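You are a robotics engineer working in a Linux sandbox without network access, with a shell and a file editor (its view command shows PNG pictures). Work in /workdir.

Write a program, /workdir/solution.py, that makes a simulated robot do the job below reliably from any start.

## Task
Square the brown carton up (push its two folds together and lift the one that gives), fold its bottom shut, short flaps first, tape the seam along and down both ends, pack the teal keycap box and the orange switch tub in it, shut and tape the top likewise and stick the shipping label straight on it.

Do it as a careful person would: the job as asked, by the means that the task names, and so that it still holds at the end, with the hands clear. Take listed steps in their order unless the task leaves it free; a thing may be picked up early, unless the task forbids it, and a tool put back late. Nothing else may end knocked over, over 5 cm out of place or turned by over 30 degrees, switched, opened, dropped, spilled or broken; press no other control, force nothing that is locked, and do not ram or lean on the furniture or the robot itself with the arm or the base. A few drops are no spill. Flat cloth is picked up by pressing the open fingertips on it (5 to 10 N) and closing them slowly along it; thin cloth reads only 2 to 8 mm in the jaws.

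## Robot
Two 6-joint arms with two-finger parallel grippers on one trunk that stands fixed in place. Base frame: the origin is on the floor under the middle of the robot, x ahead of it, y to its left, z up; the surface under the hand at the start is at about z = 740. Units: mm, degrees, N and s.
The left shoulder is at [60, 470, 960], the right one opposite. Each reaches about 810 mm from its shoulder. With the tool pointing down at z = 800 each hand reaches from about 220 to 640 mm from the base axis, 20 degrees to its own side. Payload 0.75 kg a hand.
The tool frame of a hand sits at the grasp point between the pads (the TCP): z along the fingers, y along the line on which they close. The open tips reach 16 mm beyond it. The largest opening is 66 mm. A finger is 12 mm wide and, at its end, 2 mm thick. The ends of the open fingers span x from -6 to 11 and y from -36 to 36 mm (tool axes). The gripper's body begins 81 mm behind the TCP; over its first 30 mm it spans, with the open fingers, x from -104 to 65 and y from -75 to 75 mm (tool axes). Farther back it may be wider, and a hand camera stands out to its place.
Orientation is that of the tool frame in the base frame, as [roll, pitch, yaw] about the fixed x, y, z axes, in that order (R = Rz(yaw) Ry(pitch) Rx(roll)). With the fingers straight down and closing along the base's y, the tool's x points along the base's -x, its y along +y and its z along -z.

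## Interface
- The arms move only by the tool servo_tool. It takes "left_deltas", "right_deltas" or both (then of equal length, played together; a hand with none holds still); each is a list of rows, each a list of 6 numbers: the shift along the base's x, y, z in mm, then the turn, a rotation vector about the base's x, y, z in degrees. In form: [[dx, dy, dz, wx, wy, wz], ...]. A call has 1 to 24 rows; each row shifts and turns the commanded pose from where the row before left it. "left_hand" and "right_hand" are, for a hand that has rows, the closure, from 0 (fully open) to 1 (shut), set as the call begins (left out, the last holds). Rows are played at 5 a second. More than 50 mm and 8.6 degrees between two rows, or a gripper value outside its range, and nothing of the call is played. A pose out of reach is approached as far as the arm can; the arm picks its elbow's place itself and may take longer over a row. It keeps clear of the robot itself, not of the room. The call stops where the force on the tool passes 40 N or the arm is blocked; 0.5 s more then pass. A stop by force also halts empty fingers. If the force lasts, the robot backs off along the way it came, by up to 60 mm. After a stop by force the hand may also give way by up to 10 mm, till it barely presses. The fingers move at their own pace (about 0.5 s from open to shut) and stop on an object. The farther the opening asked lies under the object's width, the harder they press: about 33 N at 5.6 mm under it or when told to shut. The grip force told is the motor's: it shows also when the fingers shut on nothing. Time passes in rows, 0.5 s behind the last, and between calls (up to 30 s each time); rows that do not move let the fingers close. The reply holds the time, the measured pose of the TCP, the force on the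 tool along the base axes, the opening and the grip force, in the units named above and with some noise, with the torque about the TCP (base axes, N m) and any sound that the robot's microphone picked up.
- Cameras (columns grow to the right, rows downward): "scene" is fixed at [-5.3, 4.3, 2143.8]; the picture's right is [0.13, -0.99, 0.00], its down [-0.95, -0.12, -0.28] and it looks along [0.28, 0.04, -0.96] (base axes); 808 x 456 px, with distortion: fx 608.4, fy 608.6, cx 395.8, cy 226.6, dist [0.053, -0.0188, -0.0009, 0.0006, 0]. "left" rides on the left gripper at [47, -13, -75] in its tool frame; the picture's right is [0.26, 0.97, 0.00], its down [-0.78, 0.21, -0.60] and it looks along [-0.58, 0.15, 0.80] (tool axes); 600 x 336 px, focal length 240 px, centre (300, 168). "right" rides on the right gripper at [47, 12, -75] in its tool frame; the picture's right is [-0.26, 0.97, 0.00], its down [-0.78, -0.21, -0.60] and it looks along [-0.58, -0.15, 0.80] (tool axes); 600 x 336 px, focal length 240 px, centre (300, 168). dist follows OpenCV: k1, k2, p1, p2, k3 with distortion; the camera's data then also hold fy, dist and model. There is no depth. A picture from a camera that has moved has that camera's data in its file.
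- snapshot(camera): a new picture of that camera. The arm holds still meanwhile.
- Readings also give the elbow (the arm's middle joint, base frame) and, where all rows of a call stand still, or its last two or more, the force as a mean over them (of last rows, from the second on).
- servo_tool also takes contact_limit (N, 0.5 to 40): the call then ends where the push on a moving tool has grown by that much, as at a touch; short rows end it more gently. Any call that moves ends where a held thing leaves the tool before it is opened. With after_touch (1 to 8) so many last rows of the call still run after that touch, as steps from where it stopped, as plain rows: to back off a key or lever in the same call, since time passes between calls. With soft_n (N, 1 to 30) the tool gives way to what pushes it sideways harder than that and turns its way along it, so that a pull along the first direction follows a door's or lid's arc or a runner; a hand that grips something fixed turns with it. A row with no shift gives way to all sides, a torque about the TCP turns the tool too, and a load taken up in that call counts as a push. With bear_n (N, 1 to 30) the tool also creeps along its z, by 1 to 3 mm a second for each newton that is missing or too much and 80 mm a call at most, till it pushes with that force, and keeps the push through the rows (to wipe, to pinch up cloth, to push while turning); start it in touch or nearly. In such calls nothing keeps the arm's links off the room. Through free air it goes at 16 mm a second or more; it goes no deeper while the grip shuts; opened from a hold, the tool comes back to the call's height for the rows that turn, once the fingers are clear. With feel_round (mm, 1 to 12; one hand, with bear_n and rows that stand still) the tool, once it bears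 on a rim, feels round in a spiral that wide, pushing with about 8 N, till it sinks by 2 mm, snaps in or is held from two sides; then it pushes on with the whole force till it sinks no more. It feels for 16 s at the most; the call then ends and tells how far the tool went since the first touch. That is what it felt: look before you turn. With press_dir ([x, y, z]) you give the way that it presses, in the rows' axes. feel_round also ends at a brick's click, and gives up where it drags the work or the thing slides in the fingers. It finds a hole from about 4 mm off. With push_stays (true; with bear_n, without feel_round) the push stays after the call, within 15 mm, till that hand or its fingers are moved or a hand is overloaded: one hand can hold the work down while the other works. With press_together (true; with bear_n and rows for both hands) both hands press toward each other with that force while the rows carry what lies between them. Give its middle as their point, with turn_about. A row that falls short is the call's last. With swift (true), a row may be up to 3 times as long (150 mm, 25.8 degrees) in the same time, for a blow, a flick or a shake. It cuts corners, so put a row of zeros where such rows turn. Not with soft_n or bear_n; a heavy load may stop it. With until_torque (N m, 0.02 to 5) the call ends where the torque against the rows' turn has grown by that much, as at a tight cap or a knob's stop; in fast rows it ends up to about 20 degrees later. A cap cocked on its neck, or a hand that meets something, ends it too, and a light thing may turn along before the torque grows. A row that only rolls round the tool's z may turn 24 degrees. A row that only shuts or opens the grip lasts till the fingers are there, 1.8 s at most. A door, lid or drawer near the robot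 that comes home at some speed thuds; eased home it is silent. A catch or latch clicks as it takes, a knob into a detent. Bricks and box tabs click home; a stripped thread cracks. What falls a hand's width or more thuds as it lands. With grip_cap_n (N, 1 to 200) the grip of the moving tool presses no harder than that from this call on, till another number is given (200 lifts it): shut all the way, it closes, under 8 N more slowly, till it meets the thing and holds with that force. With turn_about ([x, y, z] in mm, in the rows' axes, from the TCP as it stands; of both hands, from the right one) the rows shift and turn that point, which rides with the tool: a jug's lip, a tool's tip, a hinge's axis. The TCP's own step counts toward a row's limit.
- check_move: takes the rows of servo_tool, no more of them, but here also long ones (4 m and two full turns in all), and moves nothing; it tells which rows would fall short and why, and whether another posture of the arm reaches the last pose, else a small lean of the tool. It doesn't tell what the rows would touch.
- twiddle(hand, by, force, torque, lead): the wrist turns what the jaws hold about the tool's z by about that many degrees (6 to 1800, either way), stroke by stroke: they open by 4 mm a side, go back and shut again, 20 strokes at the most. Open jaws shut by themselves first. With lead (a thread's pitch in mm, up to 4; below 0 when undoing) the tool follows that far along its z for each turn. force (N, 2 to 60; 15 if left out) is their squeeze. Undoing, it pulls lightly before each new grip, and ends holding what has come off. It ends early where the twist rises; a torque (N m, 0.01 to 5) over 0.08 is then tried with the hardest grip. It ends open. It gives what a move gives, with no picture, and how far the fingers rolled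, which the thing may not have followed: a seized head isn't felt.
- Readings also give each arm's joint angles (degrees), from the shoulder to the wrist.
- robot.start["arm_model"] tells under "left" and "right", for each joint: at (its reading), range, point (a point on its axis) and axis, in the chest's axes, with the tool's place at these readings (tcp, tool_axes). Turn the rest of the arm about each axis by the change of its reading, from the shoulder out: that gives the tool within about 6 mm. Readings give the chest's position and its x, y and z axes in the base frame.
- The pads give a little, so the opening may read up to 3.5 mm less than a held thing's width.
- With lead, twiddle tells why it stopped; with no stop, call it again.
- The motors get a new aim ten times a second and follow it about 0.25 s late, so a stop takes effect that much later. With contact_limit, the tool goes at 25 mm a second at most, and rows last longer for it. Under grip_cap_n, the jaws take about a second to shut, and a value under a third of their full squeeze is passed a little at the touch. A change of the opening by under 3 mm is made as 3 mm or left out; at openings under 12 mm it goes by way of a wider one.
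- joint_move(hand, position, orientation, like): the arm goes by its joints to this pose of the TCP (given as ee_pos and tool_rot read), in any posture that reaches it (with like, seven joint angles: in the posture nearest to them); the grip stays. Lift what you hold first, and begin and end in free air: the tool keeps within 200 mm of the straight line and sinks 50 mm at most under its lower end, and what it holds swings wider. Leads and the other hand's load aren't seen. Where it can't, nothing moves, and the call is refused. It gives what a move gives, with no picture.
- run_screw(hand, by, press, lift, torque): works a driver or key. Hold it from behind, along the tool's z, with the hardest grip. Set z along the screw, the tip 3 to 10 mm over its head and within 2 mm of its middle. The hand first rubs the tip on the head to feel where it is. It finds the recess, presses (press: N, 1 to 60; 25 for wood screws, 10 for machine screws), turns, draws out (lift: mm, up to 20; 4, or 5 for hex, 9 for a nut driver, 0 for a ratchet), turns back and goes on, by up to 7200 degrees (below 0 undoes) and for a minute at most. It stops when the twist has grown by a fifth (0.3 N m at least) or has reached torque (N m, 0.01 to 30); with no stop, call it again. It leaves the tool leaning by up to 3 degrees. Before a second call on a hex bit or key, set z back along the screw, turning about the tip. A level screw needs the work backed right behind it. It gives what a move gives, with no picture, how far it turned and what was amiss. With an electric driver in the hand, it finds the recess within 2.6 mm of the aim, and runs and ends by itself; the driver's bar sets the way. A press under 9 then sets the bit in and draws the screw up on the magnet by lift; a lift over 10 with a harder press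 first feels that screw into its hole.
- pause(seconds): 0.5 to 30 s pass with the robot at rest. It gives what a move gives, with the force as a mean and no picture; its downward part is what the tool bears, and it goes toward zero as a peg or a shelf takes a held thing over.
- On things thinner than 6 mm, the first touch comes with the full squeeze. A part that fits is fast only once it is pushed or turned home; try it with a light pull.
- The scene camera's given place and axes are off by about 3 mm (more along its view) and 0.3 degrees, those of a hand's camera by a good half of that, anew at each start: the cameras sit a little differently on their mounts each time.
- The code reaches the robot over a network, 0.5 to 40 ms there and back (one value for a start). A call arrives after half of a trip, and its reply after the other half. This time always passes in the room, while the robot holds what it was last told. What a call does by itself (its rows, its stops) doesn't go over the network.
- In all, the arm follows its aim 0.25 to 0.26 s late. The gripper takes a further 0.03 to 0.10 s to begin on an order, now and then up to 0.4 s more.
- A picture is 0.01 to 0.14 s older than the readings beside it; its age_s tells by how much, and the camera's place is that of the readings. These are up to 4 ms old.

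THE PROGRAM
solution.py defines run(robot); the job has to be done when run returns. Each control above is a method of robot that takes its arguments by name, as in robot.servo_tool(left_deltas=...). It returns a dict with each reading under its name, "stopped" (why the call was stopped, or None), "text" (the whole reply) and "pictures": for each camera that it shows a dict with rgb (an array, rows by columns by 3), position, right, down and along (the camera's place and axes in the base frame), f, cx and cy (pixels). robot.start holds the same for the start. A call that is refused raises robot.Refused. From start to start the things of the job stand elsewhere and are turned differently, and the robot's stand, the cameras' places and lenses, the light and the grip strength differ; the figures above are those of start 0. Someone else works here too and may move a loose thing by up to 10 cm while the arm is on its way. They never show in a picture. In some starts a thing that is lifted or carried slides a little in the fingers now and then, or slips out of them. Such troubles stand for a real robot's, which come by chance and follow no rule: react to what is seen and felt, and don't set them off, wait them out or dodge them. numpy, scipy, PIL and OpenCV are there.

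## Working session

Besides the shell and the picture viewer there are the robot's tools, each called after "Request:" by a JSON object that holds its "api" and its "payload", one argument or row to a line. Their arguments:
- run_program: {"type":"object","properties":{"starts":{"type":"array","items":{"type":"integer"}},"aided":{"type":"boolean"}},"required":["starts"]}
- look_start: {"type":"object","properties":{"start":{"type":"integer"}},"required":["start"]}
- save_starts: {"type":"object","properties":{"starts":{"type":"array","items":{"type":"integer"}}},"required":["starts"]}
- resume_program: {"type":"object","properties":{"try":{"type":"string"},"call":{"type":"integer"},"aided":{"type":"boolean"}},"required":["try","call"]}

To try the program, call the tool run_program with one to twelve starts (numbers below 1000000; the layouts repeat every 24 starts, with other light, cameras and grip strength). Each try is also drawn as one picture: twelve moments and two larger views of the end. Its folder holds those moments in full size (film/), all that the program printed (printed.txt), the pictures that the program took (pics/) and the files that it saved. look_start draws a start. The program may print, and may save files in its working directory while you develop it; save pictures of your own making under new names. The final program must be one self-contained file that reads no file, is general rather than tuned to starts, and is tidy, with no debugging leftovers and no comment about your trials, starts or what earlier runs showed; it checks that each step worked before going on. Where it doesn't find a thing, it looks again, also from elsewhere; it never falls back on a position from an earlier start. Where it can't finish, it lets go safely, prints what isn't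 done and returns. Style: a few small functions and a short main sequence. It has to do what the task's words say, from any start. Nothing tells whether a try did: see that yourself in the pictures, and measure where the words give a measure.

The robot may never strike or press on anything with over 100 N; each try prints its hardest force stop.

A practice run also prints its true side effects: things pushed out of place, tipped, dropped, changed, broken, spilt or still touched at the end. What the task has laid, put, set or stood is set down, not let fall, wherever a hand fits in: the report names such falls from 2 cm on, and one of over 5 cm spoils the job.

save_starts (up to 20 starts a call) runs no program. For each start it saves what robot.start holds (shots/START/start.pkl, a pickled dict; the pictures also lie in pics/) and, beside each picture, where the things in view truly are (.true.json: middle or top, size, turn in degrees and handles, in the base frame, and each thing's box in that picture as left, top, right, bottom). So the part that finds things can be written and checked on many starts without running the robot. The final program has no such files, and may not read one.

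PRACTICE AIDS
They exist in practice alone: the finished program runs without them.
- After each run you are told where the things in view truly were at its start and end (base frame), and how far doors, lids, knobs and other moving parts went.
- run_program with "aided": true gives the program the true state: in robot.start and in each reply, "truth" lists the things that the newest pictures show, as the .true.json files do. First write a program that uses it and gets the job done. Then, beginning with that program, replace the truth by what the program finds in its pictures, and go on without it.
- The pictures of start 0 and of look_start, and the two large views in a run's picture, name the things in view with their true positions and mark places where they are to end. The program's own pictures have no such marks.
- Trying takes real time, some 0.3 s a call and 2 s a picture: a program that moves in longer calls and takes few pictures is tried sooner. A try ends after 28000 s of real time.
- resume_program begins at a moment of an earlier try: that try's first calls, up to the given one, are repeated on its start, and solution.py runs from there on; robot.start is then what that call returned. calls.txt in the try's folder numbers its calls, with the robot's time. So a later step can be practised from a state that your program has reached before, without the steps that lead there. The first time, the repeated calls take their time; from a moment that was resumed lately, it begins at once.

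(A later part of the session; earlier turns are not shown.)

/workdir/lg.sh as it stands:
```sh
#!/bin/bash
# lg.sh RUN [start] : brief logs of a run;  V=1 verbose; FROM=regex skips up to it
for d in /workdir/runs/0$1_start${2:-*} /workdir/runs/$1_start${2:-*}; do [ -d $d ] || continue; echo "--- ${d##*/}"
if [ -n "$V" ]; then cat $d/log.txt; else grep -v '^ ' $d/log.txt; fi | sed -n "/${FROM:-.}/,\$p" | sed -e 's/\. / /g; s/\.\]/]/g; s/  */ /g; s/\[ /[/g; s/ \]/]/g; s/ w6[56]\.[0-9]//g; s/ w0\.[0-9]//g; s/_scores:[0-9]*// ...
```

```bash
cd /workdir; wc -c s2/*; ./lg.sh 104 42 | tail -50
```

```text
  4950 s2/a_geom.py
  8782 s2/b_arm.py
  7744 s2/c_plan.py
  8815 s2/d_cam.py
 19596 s2/e_see.py
 35750 s2/f_job.py
 27505 s2/g_tape.py
  1265 s2/h_main.py
 11151 s2/z_dev.py
125558 total
inside keycap box [np.int64(5248), np.int64(0)]
find switch tub m0.74 q0.30 [532 -342] -26 err [-1.2 1.1] 0.0
carton #527 P92 q0.27 [368 49 26 0 -3 -42 3 -38] 
carton #544 P94 q0.30 [369 50 24 -2 -2 -42 2 -38] 
inside switch tub [np.int64(7232), np.int64(2000)]
== fill call 545 t 836 cpu 97 grip 33.4 MB 315
carton #561 P97 q0.34 [369 51 26 -1 57 -42 58 -39] 
site folding [370 50] 26 [15] score 10 here 9
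carton #577 P100 q0.34 [367 53 23 0 59 -12 57 -10] 
site folding [370 50] 26 [15] score 10 here 8
carton #614 P103 q0.35 [370 51 21 0 84 55 83 46] 
== fold_flaps call 615 t 939 cpu 106 grip 33.4 MB 315
site taping [394 35] 44 [17, 17] score 9 here -1005
carton #626 P106 q0.33 [389 36 42 -2 87 55 85 46] 
site taping [394 35] 44 [17, 17] score 9 here 9
find tape gun m0.71 q0.38 [532 592] 26 err [-0.2 2] -0.2
find upended tape gun m0.52 q0.08 [469 546] 27
find overturned tape gun m0.81 q0.16 [457 532] 27
can rise 5.0 [78 76 56 38 23 15 5 30 61 96 127 142 162 182 155 166]
find tape gun m0.64 q0.41 [534 593] 26 err [1.7 2] 0.2
gun q0.47 [-1.8 0 0.3 0.3 -3.9 0] true [4.3 -1.9 0.9] roller err [-0.3 -0.2 1.9]
carton #666 P117 q0.24 [385 34 43 0 90 90 90 90] true [389 35 43 -1 90 90 90 90]
find tape gun m0.71 q0.38 [529 589] 26 err [-1 1.9] 0.2
find upended tape gun m0.52 q0.08 [474 538] 31
find overturned tape gun m0.81 q0.18 [458 532] 28
carton #719 P122 q0.23 [389 32 42 0 90 90 90 90] true [388 31 42 -1 90 90 90 90]
tape [57 64 60 61 62 62 62 61 61 58 54 55 44 42] [0.3 0.4 0.7 0.2 0.2]
== tape_seam call 720 t 1130 cpu 122 grip 33.5 MB 315
carton #726 P125 q0.23 [389 32 43 0 90 90 90 90] true [388 31 42 -1 90 90 90 90]
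find label m0.00 q0.19 [373 55] 131 err [-179.8 -123.5] 166.9
site labelling [358 140] 48 [-1] score -6 here -37
carton #738 P128 q0.21 [356 138 48 0 90 90 90 90] true [355 137 47 -1 90 90 90 90]
site labelling [358 140] 48 [-1] score -1 here -4
find label m0.90 q0.47 [591 53] -36 err [-0.5 0.7] -0.8
plan take_label:2275 r -4
plan lay_label:2318 r -4
carton #761 P133 q0.24 [355 137 48 0 90 90 90 90] 
label in hand [-1.2 1.3 7.5 -11.4 1.2] 0.38
plan lay_label:2321 r -999
TROUBLE stick_label the right hand cannot get to where it is needed #765 [('stick_label', 2354), ('lay_label', 2321)]
carton #772 P137 q0.23 [357 138 48 0 90 90 90 90] true [355 137 47 -1 90 90 90 90]
plan lay_label:2318 r -999
TROUBLE stick_label the right hand cannot get to where it is needed #772 [('stick_label', 2354), ('lay_label', 2318)]
carton #779 P139 q0.24 [355 137 48 0 90 90 90 90] 
plan lay_label:2318 r -999
TROUBLE stick_label the right hand cannot get to where it is needed #779 [('stick_label', 2354), ('lay_label', 2318)]
carton #786 P141 q0.23 [356 139 47 0 90 90 90 90] true [355 137 47 -1 90 90 90 90]
plan lay_label:2318 r -999
TROUBLE stick_label the right hand cannot get to where it is needed #786 [('stick_label', 2354), ('lay_label', 2318)]
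TROUBLE run the right hand cannot get to where it is needed #789 [('stick_label', 2354), ('lay_label', 2318)]
```

```bash
cd /workdir; cat s2/g_tape.py
```

```text
# ---------------------------------------------------------------- taping

def gun_grasp(slant):
    """The left hand on the tape gun's handle. Fingers that lie slantwise across it are not pried apart so easily."""
    return pose((-38, -17, 15), rot_y(-slant) @ aim(-UP, (0, -1, 0))) @ pose((0, 0, -9))


ROLLER, NOSE, SLANT = vec(142, -51, 30), vec(148, 0, 0), 44
FIRST_GRASP, GUN_GRASP = gun_grasp(0), gun_grasp(SLANT)
GUN_SHAPE = ([(35 + 40 * cos(a), 8 + 40 * sin(a), z, 15) for a in range(0, 360, 36) for z in (14, 44)]
             + [(x, -18, 29, 18) for x in (-140, -110, -80)] + [(142, -51, z, 13) for z in (12, 46)])

# For each way that a fallen gun may lie: where it can be held, and how it is led from there until it lies right.
HANDLES = {GUN: vec((-70, -120), -18, 32), ON_EDGE: vec((25, -25), 0, 32), OVERTURNED: vec((-32, -36), 0, 29)}
RIGHTING = {GUN: np.eye(4)[None], ON_EDGE: tip_at(vec(0, -25, 0), rot_x(vec(0, 25, 50)), vec(0, -25, 0)),
            OVERTURNED: pose(vec((0, 0, 75, 145, 220, 220), 0, (280, 247, 244, 222, 176, 0)))}

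NEAR_END, FAR_END = (-1, 1), (1, 56)  # the end walls: which side they are on, and how the gun leans there
LEG = 44  # how far the roller goes down them

# Between the end walls: where the roller is (x, z), how the gun leans, and how hard it presses down.
ONTO_THE_TOP = [(-126, 2, -4, 0), (-126, 26, -4, 0), (-94, 26, -4, 0), (-92, 10, -4, 9)]
ALONG_THE_TOP = [(-75, 9, 0, 12), (-25, 10, 9, 17), (40, 10, 10, 17), (85, 10, 11, 17)]
OFF_THE_TOP = [(100, 10, 22, 13), (112, 12, 42, 3), (133, 4, 56, 0), (133, -19, 56, 0)]


def gun_pose(x, z, lean):
    """The hanging gun in the frame of the carton's top, with its roller at x and z."""
    return tip_at(vec(x, 0, z), aim((0, 1, 0), (-cos(lean), 0, sin(lean))), ROLLER)


WAITING = shifted(gun_pose(-145, 35, -4), (0, 90, 0))
STROKE = np.array([WAITING, *(gun_pose(*at) for at in ((-140, 20, -4), (-125, -50, -14), (40, 12, 8), (130, 0, 66), (130, -50, 66), (150, -50, 35), (155, 30, 10)))])


def holding_choices(arm):
    """Ways for the open right hand to press both long flaps shut, clear of the gun at the near end.

    The fingers come down well across the seam, so that neither gets in between the flaps, and only then turn."""
    x, tilt, way = combinations((35, 50, 65), (37, 44), (38, 44))
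    poses = np.stack([tip_at(vec(x, 0, up), rot_z(np.minimum(way, most)) @ rot_y(180 - tilt))
                      for up, most in ((65, 24), (26, 24), (16, 90), (0, 90), (65, 90))], 1)
    gun = gun_pose(-85, 15, -4)
    return poses[hand_gaps(arm, poses[:, -2:], [block(gun, (-153, -60, 0), (150, 60, 58))] + hand_blocks(gun @ GUN_GRASP, 22), OPEN) > 8]


def holding_margins(rig, tops):
    """The margins of these ways on some tops. The robot stops where the right forearm comes near the hand with the gun."""
    poses = tops[:, None, None] @ holding_choices(rig.right)
    elbow, wrist, _ = chain(-1, joints(-1, poses[:, :, -2:]))
    forearm = apply(inverse(tops)[:, None], np.linspace(elbow, wrist, 8))
    other_hand = [part for at in ((-120, -55, 0), (-120, -15, 0), (-90, 20, -4)) for part in hand_blocks(gun_pose(*at) @ GUN_GRASP, OPEN)]
    return np.minimum(margins(rig, rig.right, poses, opening=OPEN), distances(forearm, other_hand).min((0, 3)) - 66)


def taping_scores(rig, sites):
    top = rig.carton.top
    needs = [reaching(rig, rig.left, raised(STROKE, top)[None] @ GUN_GRASP, held=in_tool(GUN_GRASP, GUN_SHAPE), opening=22),
             lambda sites: holding_margins(rig, raised(sites, top))]
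    return site_scores(sites, needs, crampedness(rig, sites) + remoteness(sites, 395, 30, 46, 6))


def elbow_room(rig):
    """A point of the table round which the gun can be turned."""
    return vec(rig.edge / 2 + 290, 415, TABLE)


def rising_way(rig, grip, grasp=GUN_GRASP):
    """From a grip on the lying gun: poses in which it turns slantwise in the fingers, and those in which it swings upright.

    The gun's nose stays on the table until it nearly hangs."""
    shares = np.linspace(0, 1, 7)
    tipped = grip @ inverse(FIRST_GRASP) @ tip_at(NOSE, rot_y(SLANT * shares), NOSE)
    slanting = tipped @ stepped(FIRST_GRASP, difference(FIRST_GRASP, grasp) * shares[:, None])
    way = -np.sign(joints(1, grip)[5])
    end = vec(*elbow_room(rig)[:2] - (0, 10 * way), 125 * way - 8, 65)
    x, y, yaw, tilt = np.linspace((*origin(tipped[-1])[:2], end[2] + wrap(yaw_of(tipped[0]) - end[2]), SLANT), end, 9)[1:].T
    swinging = pose(vec(x, y, TABLE + NOSE[0] * sin(tilt) - 2), rot_z(yaw) @ rot_y(tilt)) @ grasp
    return list(slanting), [*swinging, pose((*end[:2], TABLE + 185), rot_z(end[2]) @ rot_y(75)) @ grasp]


def hold_gun(rig, grasp):
    rig.gun_grasp = grasp
    rig.left.hold(in_tool(grasp, GUN_SHAPE), 4.0, apply(inverse(grasp), (20, 0, 28)), apply(inverse(grasp), ROLLER))


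def gun_grip(arm, place):
    """The hand on the lying gun, twisted as little as the wrist allows."""
    twists = np.arange(-14, 15, 2)
    choices = place @ pose(origin(FIRST_GRASP), rot_z(twists) @ FIRST_GRASP[:3, :3])
    return choices[(np.abs(twists) + 99 * (arm.room(arm.joints(choices)) < 6)).argmin()]


def raise_gun(rig):
    arm = rig.left
    grip, = approach(rig, arm, GUN, lambda place: [gun_grip(arm, place)])
    take_hold(rig, arm, GUN, grip, 50)
    hold_gun(rig, GUN_GRASP)
    del rig.places[GUN]
    slanting, swinging = rising_way(rig, grip)
    rig.follow({arm: slanting}, step=10, grip_cap_n=6)
    rig.move({arm: arm.target}, grip_cap_n=200)
    rig.follow({arm: swinging}, step=20, turn=5, batch=12)
    check_grip(arm, GUN)


def lower_gun(rig):
    arm, way = rig.left, np.concatenate(rising_way(rig, gun_grip(rig.left, rig.gun_home), rig.gun_grasp))[::-1]
    misses = [norm(difference(arm.pose, T) * (1, 1, 1, 3, 3, 3)) for T in way]
    if min(misses) > 90:
        travel(rig, {arm: way[0]})
    rig.follow({arm: list(way[np.argmin(misses) * (min(misses) <= 90):])}, step=15, turn=4, batch=12, grip_cap_n=200)
    let_go(rig, arm, 50)


def seek_gun(rig):
    """Find the gun, and tell which way up it lies."""
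    views, rig.places = [], {name: place for name, place in rig.places.items() if name not in HANDLES}
    for enough, more in zip((0.3, 0.3, 0.2, 0.17), overviews(rig)):
        views += more
        sightings = {name: sighting(rig, views, name, (200, -150)) for name in HANDLES}
        name = max(sightings, key=lambda name: sightings[name][0])
        if sightings[name][0] > enough:
            rig.places[name] = sightings[name][1]
            return name
    raise Failed("the tape gun is not to be seen")


def gun_can_rise(rig):
    arm = rig.left
    q = arm.joints(np.concatenate(rising_way(rig, gun_grip(arm, rig.places[GUN]))))
    spheres = np.r_[hand_spheres(arm, 50), in_tool(GUN_GRASP, GUN_SHAPE)]
    log('can rise', arm.room(q).min().round(), gaps(arm, q, spheres, surroundings(rig, [GUN])[1:] + rig.carton.blocks()).round())  # DEV
    return arm.room(q).min() > 0 and gaps(arm, q, spheres, surroundings(rig, [GUN])[1:] + rig.carton.blocks()).min() > -5


def tug_gun(rig, name):
    """Draw the stray gun by its handle to where there is room, and lay it the right way up."""
    arm = rig.left
    point, lean, tilt, spin = combinations((0, 1), (0, -18, 18, -32, 32), (0, -20, 20, -40, 40), (0, 180))
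    grasps = pose(HANDLES[name][point], rot_x(lean) @ rot_y(180 + tilt) @ rot_z(spin))

    def plan(place):
        drawn = shifted(place, (elbow_room(rig) - apply(place, HANDLES[name][1] + (95, 0, 0))) * (1, 1, 0))
        choices = np.insert(np.array([place, *(drawn @ RIGHTING[name])]) @ grasps[:, None], 1, place @ grasps @ HOVER, 1)
        around = rig.carton.blocks() + [block(place, *box) for box in THINGS[name].boxes[1:]]
        return best_poses(rig, arm, choices, [around] * 2, 56, [name], cost=np.abs(lean) / 3 + np.abs(tilt) / 10)

    pick, _, *way = approach(rig, arm, name, plan)
    take_hold(rig, arm, name, pick, 56)
    del rig.places[name]
    rig.follow({arm: way}, step=12, turn=4, batch=12, grip_cap_n=10 if name == OVERTURNED else 200)
    withdraw(rig)


def fetch_gun(rig):
    """Lift the gun until it hangs, from wherever it is."""
    for _ in range(4):
        name = seek_gun(rig)
        if name == GUN and gun_can_rise(rig):
            return raise_gun(rig)
        tug_gun(rig, name)
    raise Failed("the tape gun lies where it cannot be lifted")


def put_gun_back(rig):
    """Lay the tape gun where it was at first. If it has slipped out of the fingers, fetch it."""
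    park(rig, rig.right)
    for _ in range(3):
        if len(rig.left.held):
            lower_gun(rig)
        if seek_gun(rig) == GUN and norm(difference(rig.gun_home, rig.places[GUN]) * (1, 1, 1, 2, 2, 2)) < 40:
            return
        fetch_gun(rig)
    raise Failed("the tape gun does not go back to its place")


def fit_gun(hand_pose, views):
    """The hand's pose on the gun, which may have slid and turned in the fingers, and how well that fits the views."""
    def grasps(p):
        return pose(origin(GUN_GRASP) + p[..., 3:], rot_y(-p[..., 0]) @ rot_x(p[..., 1]) @ rot_z(p[..., 2]) @ GUN_GRASP[:3, :3])

    def model(p):
        return placed(hand_pose @ inverse(grasps(p)), dashed(*GUN_UNDERSIDE)), None

    fits = [fit(views, model, (turn, 0, 0, 0, 0, 0), (12, 5, 4, 12, 8, 12), ((0, 3, 4, 5), range(6))) for turn in (-25, -10, 5)]
    best, quality = max(fits, key=lambda found: found[1])
    return grasps(best), quality


def measure_gun(rig):
    """Where the hand is on the hanging gun, as the other hand's camera shows it."""
    arm, frame = rig.left, rig.carton.frame
    travel(rig, {arm: frame @ WAITING @ GUN_GRASP})
    gun, views = arm.pose @ inverse(GUN_GRASP), []
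    for ways in (range(140, 161, 5), range(80, 101, 5)):
        views += views_from(rig, {rig.right: vantage(rig, rig.right, apply(gun, (40, 0, 29)), 270, (55, 65, 75), ways)})[1:]
    grasp, quality = fit_gun(arm.pose, views)
    gun_note(rig, grasp, quality)  # DEV
    if quality < 0.2:
        raise Failed("the tape gun does not show in the hand")
    hold_gun(rig, grasp)


def hold_flaps(rig):
    """Press both long flaps shut with the open right hand."""
    arm, carton = rig.right, rig.carton
    above, *landing, T, _ = carton.frame @ holding_choices(arm)[pick_best(arm, holding_margins(rig, carton.frame[None])[0])]
    travel(rig, {arm: above}, OPEN)
    rig.move({arm: raised(above, -10)})
    rig.settle(arm)
    rig.follow({arm: [(down, -3 * UP) for down in landing]}, step=6, turn=4)
    rig.move({arm: (T, -24 * UP)}, step=6, grips={arm: 60})
    shut = Carton(carton.frame, carton.top, carton.skew, [90] * 4).sought([View(rig), View(rig, arm), View(rig, rig.left)])
    if not shut or abs(origin(arm.pose)[2] - origin(T)[2]) > 10:
        raise Failed("the long flaps do not press shut")
    lengthwise = apply(inverse(carton.frame), origin(shut.frame))[0]  # the hands hide the ends, so this shows poorly
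    carton.frame = shut.frame @ pose((-np.clip(0.8 * lengthwise, -10, 10), 0, 0))
    return T


def press(rig, arm, points, obstacles, force, tilts=(10, 20, 30, 40)):
    """Press on some points in turn with the shut fingertips, and stay on the last."""
    axes = best_axes(rig, arm, lambda axes: [tip_at(point + up * UP, axes) for up in (0, 40) for point in points[::3]],
                     [obstacles] * 2 * len(points[::3]), tilts)
    travel(rig, {arm: tip_at(points[0] + 40 * UP, axes)}, 0)
    for point in points:
        rig.follow({arm: [raised(arm.target, 15)] * (point is not points[0]) + [tip_at(point + 12 * UP, axes)]})
        rig.move({arm: (tip_at(point, axes), -force * UP)}, step=6)


class Roller:
    """Leads the roller of the gun in the left hand over the carton. Tape only sticks where it presses with some 5 N.

    Pushing on an end wall pries the gun askew in the fingers. Their opening tells how far, and the hand makes up for it."""

    def __init__(self, rig):
        self.rig, self.snug, self.shift = rig, rig.left.opening, 0

    def grasp(self, side):
        pried = side * np.interp(self.rig.left.opening - self.snug, (0.1, 0.5, 1.2, 2.4, 4), (0, 3.5, 6.5, 9, 11))
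        return pose(origin(self.rig.gun_grasp), rot_z(pried) @ self.rig.gun_grasp[:3, :3])

    def place(self, side=0):
        return apply(inverse(self.rig.carton.frame) @ self.rig.left.pose @ inverse(self.grasp(side)), ROLLER) - (self.shift, 0, 0)

    def lead(self, x, z, lean, down=0, onward=0, step=6, side=0):
        """Go to a place and push down and along the seam. Returns where the roller has come to."""
        rig = self.rig
        rig.heard = ""
        rig.move({rig.left: pushing(rig.carton.frame, gun_pose(x + self.shift, z, lean) @ self.grasp(side), onward, 0, -down)}, step=step)
        tape_note(rig, self.grasp(side), (round(x), z, lean, down, float(onward), rig.heard))  # DEV
        return self.place(side)

    def press_wall(self, side, lean, z, push):
        """Roll along an end wall. Returns what was heard."""
        self.lead(side * np.clip(side * self.place(side)[0], 110, 128), z, lean, onward=-side * push, side=side)
        return self.rig.heard

    def catch(self, end, heights):
        """Rub on an end wall, harder and harder, until tape is heard to come off the roll. Returns a push that will do."""
        for _ in range(3):
            before = self.place(end[0])[0]
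            if "rip" in self.press_wall(*end, heights[0], 4):
                return 5.5
            if abs(self.place(end[0])[0] - before) < 2:
                break
        for push in (4, 5, 6, 7):
            if any("rip" in self.press_wall(*end, z, push) for z in heights):
                return max(push + 0.5, 5.5)
        raise Failed("the tape does not catch on the carton")


def tape_near_end(roller):
    roller.lead(-140, 20, -4, step=15)
    if roller.lead(-130, -LEG, -4, step=15)[2] > 15 - LEG:
        raise Failed("the tape gun does not get down beside the carton")
    push = roller.catch(NEAR_END, (-LEG, 18 - LEG))
    for z in (-LEG, -28, -14):
        roller.press_wall(*NEAR_END, z, push)
    roller.shift = np.clip(roller.place(-1)[0] + 119, 0, 12)
    roller.press_wall(*NEAR_END, -2, push)
    if [roller.lead(*station) for station in ONTO_THE_TOP][-1][2] < 5:
        raise Failed("the tape gun does not get onto the carton")


def tape_far_end(roller):
    for station in OFF_THE_TOP:
        roller.lead(*station)
    push = roller.catch(FAR_END, (-19, -31))
    for z in (-38, -4 - LEG):
        roller.press_wall(*FAR_END, z, push)
    for lean in (44, 36, 30, 24):
        if "snap" in roller.press_wall(FAR_END[0], lean, -4 - LEG, 4) and lean < 40:
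            break
    roller.lead(150, -LEG, 35, step=10)
    roller.lead(155, 30, 10, step=10)


def run_tape(rig):
    """Lay tape up the near end, along the seam and down the far end, and cut it."""
    (left, right), carton, roller = rig.arms, rig.carton, Roller(rig)
    held = hold_flaps(rig)
    tape_near_end(roller)
    rig.move({right: raised(held, 60)}, step=12)
    park(rig, right)
    for station in ALONG_THE_TOP:
        if abs(roller.lead(*station, onward=1, step=10)[2] - 11) > 11:
            raise Failed("the tape gun runs off the seam")
    carton.flaps[:] = 90
    press(rig, right, [apply(carton.frame, (-50, -45, 0))], carton.blocks(range(4)) + arm_blocks(left), 20, (20, 30, 40, 45))
    tape_far_end(roller)
    rig.move({right: raised(right.pose, 60)})


def tape_contrast(views, carton):
    """For places up the near end, along the seam and down the far end: how much redder they are than the card beside them."""
    x, z = vec(-109, -109, *range(-90, 91, 20), 109, 109), vec(-27, -14, *[0] * 10, -14, -27)
    points = apply(carton.frame, vec(x[:, None], vec(-10, 10, -58, -48, 48, 58), z[:, None] - 1))
    normals, redder, seen = vec(np.sign(x) * (z < 0), 0, z == 0) @ carton.frame[:3, :3].T, 0, 0
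    for view in views:
        facing = np.maximum((unit(origin(view.pose) - points[:, 0]) * normals).sum(1) - 0.25, 0) * view.sample(view.free, points).min(1)
        red, _, blue = np.moveaxis(np.log(view.sample(cv2.blur(view.rgb, (3, 3)), points) + 1.0), -1, 0)
        redder, seen = redder + facing * ((red - blue)[:, :2].min(1) - np.median((red - blue)[:, 2:], 1)), seen + facing
    log('tape', np.int32(100 * redder / (seen + 1e-9)), np.round(seen[[0, 1, 6, -2, -1]], 1))  # DEV
    return redder / (seen + 1e-9)


def check_tape(rig):
    """Look at both ends, and from further sides if need be: a gleam can hide the tape."""
    frame, contrast = rig.carton.frame, 0
    for ways in ((25, 35, 45), (60, 70), (-10, 0, 10)):
        views = views_from(rig, {arm: vantage(rig, arm, apply(frame, (80 * arm.side, 0, -20)), 350, (45, 55),
                                              yaw_of(frame) + 90 + 90 * arm.side + vec(*ways)) for arm in rig.arms})
        rig.carton = rig.carton.sought(views) or rig.carton
        contrast = np.maximum(contrast, tape_contrast(views, rig.carton))
        if contrast.min() > 0.1:
            return
    raise Failed("the tape does not cover the seam and both ends")


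def tape_seam(rig):
    fold_long_flaps(rig)
    bring(rig, slide_shut, taping_scores, range(32, 57, 4))
    park(rig, rig.right)
    try:
        fetch_gun(rig)
        measure_gun(rig)
        run_tape(rig)
    except Failed:
        withdraw(rig)
        raise
    finally:
        with contextlib.suppress(Failed):
            persist(rig, put_gun_back, look=False)
    check_tape(rig)


# ---------------------------------------------------------------- turning the carton over and packing it

TURNS = np.r_[[0] * 4, np.linspace(0, 180, 9), 180, 180]
TURNING_WAY = pose(vec(0, 0, np.r_[108, 138, 155, 170, [175] * 9, 74, 60]), rot_y(-TURNS))  # frames of the carton's middle


def side_pose(side, gap, spin, tilt):
    """An open hand against a long wall, in a frame in the middle of the carton."""
    return tip_at(vec(0, side * (75 + gap), 0), rot_y(spin) @ aim((0, -side, 0), (1, 0, 0)) @ rot_y(tilt))


def turning_choices(side):
    spin, tilt = combinations(range(0, 360, 15), (-12, 12))
    stations = [(0, 40, 120), (0, 40, 0), *((i, 0, 0) for i in range(0, len(TURNS), 2)), (-1, 40, 0), (-1, 40, 120)]
    return np.stack([raised(TURNING_WAY[i], up) @ side_pose(side, gap, spin, tilt * cos(TURNS[i])) for i, gap, up in stations], 1), spin, tilt


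def turning_scores(rig, sites):
    needs = [reaching(rig, arm, turning_choices(arm.side)[0], opening=OPEN) for arm in rig.arms]
    return site_scores(sites, needs, crampedness(rig, sites, 120) + remoteness(sites, 385, 30, 8, 3))


def turn_over(rig):
    """Take the upside-down carton between both hands by its long walls and turn it end over end."""
    if rig.carton.top == UPRIGHT:
        return
    bring(rig, slide_shut, turning_scores, range(-10, 21, 5))
    site, holds = raised(rig.carton.frame, -UPSIDE_DOWN), {}
    for arm in rig.arms:
        choices, spins, tilts = turning_choices(arm.side)
        best = best_of(rig, arm, site @ choices, (), OPEN)
        holds[arm] = spins[best], tilts[best]

    def both(i, gap=0, push=0, up=0):
        return {arm: pushing(site, raised(TURNING_WAY[i], up) @ side_pose(arm.side, gap, spin, tilt * cos(TURNS[i])), 0, -arm.side * push, 0)
                for arm, (spin, tilt) in holds.items()}

    travel(rig, poses_of(both(0, 40, up=120)), OPEN)
    rig.follow(together([both(0, 35), both(0, 8)]))
    rig.follow(together([both(0), both(0, push=11)]), step=5)
    rig.follow(together([both(i, push=11) for i in range(1, len(TURNS) - 1)]), step=15, turn=6, batch=12)
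    rig.follow(together([both(-1, push=11), both(-1, 6, up=2)]), step=5)
    rig.follow(together([both(-1, 40, up=2), both(-1, 40, up=120)]), step=15)
    rig.carton = Carton(site, UPRIGHT)
    observe(rig)


def spread_long_flaps(rig):
    for _ in range(3):
        if rig.carton.flaps[[LEFT, RIGHT]].max() < -25:
            return
        push_flaps(rig, [Spreading(rig, rig.left, LEFT), Spreading(rig, rig.right, RIGHT)])
        observe(rig)
    raise Failed("the long flaps do not stay spread")


def pack(rig, name):
    floor = raised(rig.carton.frame, 10 - UPRIGHT)
    if name == KEYCAPS:
        y, goals = -24, [pose((x, 0, 3), rot_x(-8) @ rot_z(turn)) for x in (-20, 0, 20) for turn in (0, 180)]
    else:
        y, goals = 38, [pose((x, 0, 0), rot_z(turn)) for x in (-25, 0, 25) for turn in range(0, 360, 15)]
    carry(rig, rig.right, name, floor @ shifted(np.array(goals), (0, y, 0)), 120 * UP - y * floor[:3, 1], spare=10)
    views = observe(rig)
    inside = apply(rig.carton.frame, grid((-95, -68), (95, 68), THINGS[name].patches[0][0, 2] + 5 - UPRIGHT, 4))
    log('inside', name, [16 * np.sum(votes(rig, views, [c], inside) > 0.3) for c in ('teal', 'orange')])  # DEV
    if np.sum(votes(rig, views, THINGS[name].colours[:1], inside) > 0.3) < 20:
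        raise Failed(f"the {name} does not show in the carton")
    del rig.places[name]


# ---------------------------------------------------------------- the label

PARCEL = block(np.eye(4), (-109, -79, -UPRIGHT), (109, 79, 0))
HELD_END = vec(-36, 0, 0)  # in the label's frame; this end hangs over the feeder's edge
LABEL_OUTLINE = dashed(vec((-25, 50, 50, -25), (-38, -38, 38, 38), 0))
LABEL_GOALS = pose((0, 26, 0), rot_z(vec(0, 180)))  # on one long flap, as the leaflet shows it


def pinches(tilt):
    """Choices for the right hand on the label's end. Once off the feeder, the label lies as it would with no tilt."""
    return np.array([tip_at(HELD_END + (0, y, 0), rot_z(turn) @ rot_y(tilt) @ aim((1, 0, 0), (0, 0, spin)))
                     for y, turns in ((0, (-20, 0, 20)), (-22, (20, 35, 50))) for turn in turns for spin in (1, -1)])


def peeling_choices(rig):
    """For each pinch and some tilts: the hand before the label, on it and with it."""
    on = np.stack([pinches(tilt) for tilt in (25, 30, 35)], 1)
    before = shifted(on, -38 * unit(on[..., :3, 2] * (1, 1, 0.1)))
    return raised(rig.places[LABEL], 75) @ np.stack([before, on, shifted(on, (-32, 0, 80))], 2)


def laying_pose(hold, pitch, angle, up=0, back=0):
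    """The hand that holds the label's end at some pitch while the other end lies in its place."""
    return shifted(tip_at(HELD_END, rot_y(pitch), HELD_END) @ hold, (86 - 86 * cos(angle) - back, 0, 86 * sin(angle) + up))


LAYINGS = list(itertools.product(LABEL_GOALS, (30, 38, 46)))


def laying_margins(rig, tops, holds):
    """For some places of the parcel's top and some holds on the label, the margins of each goal and pitch."""
    stations = (50, 35), (45,), (28,), (10,), (10, 0, 40), (10, 50, 60)
    choices = np.stack([np.stack([goal @ laying_pose(holds, pitch, *at) for at in stations], 1) for goal, pitch in LAYINGS], 1)
    above = hand_gaps(rig.right, choices, [PARCEL], 14)
    return np.minimum(margins(rig, rig.right, tops[:, None, None, None] @ choices, opening=14), 4 * above)


def peeling_margins(rig, tops):
    choices = peeling_choices(rig)
    beside = hand_gaps(rig.right, inverse(tops)[:, None, None, None] @ choices, [PARCEL], 14)
    return np.minimum(margins(rig, rig.right, choices, opening=14, but=[LABEL]), beside - 6)


def pinch_margins(rig, tops):
    return np.minimum(peeling_margins(rig, tops).max(2), laying_margins(rig, tops, pinches(0)).max(2))


def labelling_scores(rig, sites):
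    here = raised(rig.carton.frame, -UPRIGHT)
    return site_scores(sites, [lambda sites: pinch_margins(rig, raised(sites, UPRIGHT))],
                       crampedness(rig, sites) + remoteness(sites, *origin(here)[:2], yaw_of(here), 2))


def take_label(rig):
    """Peel the label off its feeder."""
    arm, at, top = rig.right, origin(raised(rig.places[LABEL], 75)), rig.carton.frame[None]
    locate(rig, LABEL, views_from(rig, {arm: vantage(rig, arm, at, 230, (0, 15, 30))}))
    pinch = pick_best(arm, pinch_margins(rig, top)[0])
    before, pinching, peeled = peeling_choices(rig)[pinch, peeling_margins(rig, top)[0, pinch].argmax()]
    travel(rig, {arm: raised(before, 40)}, 22)
    rig.move({arm: before})
    rig.settle(arm)
    rig.move({arm: pinching}, step=6)
    rig.settle(arm)
    rig.grip({arm: 0})
    rig.label_hold = pinches(0)[pinch]
    arm.hold(in_tool(rig.label_hold, [(x, 0, -10, 35) for x in (0, 30)]))
    rig.move({arm: peeled}, step=6, batch=4)


def measure_label(rig):
    """Where the hand is on the label, which sags and may have turned in the fingers."""
    (left, right), hold = rig.arms, rig.label_hold
    label = right.pose @ inverse(hold)
    views = views_from(rig, {left: vantage(rig, left, origin(label), 260, (25, 35, 45), range(-150, -89, 15))})

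    def slips(p):
        return tip_at(HELD_END + vec(p[..., 0], p[..., 1], 0), rot_y(p[..., 2]) @ rot_x(p[..., 3]) @ rot_z(p[..., 4]), HELD_END)

    fits = [fit(views, lambda p: (placed(label @ slips(p), LABEL_OUTLINE), None), (0, 0, sag, 0, 0), (6, 6, 10, 10, 12), [range(5)])
            for sag in (0, 10, 25)]
    best, quality = max(fits, key=lambda found: found[1])
    log('label in hand', best, round(quality, 2))  # DEV
    if quality < 0.2:
        right.hold()
        raise Failed("the label does not show in the fingers")
    rig.label_hold = inverse(slips(best * (1, 1, 0, 1, 1))) @ hold
    return best[2]


def lay_label(rig):
    """Lay the label down from its free end, pin it with the other hand and let go."""
    left, right = rig.arms

    def plan():
        return LAYINGS[pick_best(right, laying_margins(rig, rig.carton.frame[None], rig.label_hold[None])[0, 0])]

    def laying(*at):
        return rig.carton.frame @ goal @ laying_pose(rig.label_hold, pitch, *at)

    goal, pitch = plan()
    hover_over_carton(rig, laying(50, 35))
    sag = np.clip(measure_label(rig), 0, 20)
    goal, pitch = plan()
    travel(rig, {right: laying(50, 35)})
    touching = pitch + sag
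    rig.move({right: laying(touching, 14)})
    rig.settle(right)
    rig.follow({right: [laying(angle, 0, back) for angle, back in zip(np.linspace(touching, 10, 4), range(4))]}, step=5, batch=4)
    held, away = right.target, [laying(10, 0, 40), laying(10, 50, 60)]
    right.hold()
    press(rig, left, [apply(rig.carton.frame @ goal, (28, 0, 0))], rig.carton.blocks(range(4)) + hand_blocks(held), 8)
    rig.grip({right: 12})
    rig.move({right: away[0]}, step=5)
    rig.move({right: away[1]})
    rig.move({left: raised(left.target, 40)})


def label_on_carton(rig):
    """The label's pose on the carton's top; None if it is not there."""
    views, at = observe(rig), origin(rig.carton.frame)
    return find(rig, views, LABEL, at[:2] - 80, at[:2] + 80, at[2] - 77)


def rub_label(rig, label):
    spots = [(0, 0), (-38, 0), (-38, 26), (0, 26), (38, 26), (38, 0), (38, -26), (0, -26), (-38, -26)]
    park(rig, rig.right)
    press(rig, rig.left, [apply(label, (x, y, 77)) for x, y in spots], rig.carton.blocks(range(4)), 8)
    rig.move({rig.left: raised(rig.left.target, 60)})


def stick_label(rig):
    if not len(rig.right.held) and label_on_carton(rig) is None:
        bring(rig, slide_shut, labelling_scores, range(0, 49, 8))
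        take_label(rig)
    if len(rig.right.held):
        lay_label(rig)
    label = label_on_carton(rig)
    if label is None:
        raise Failed("the label is not on the carton")
    rub_label(rig, label)
    skew = wrap(yaw_of(label) - yaw_of(rig.carton.frame), 180)
    log('label', origin(inverse(rig.carton.frame) @ label).round(), round(skew, 1))  # DEV
    if abs(skew) > 6:
        print("Not done as asked: the label sits askew.")
```

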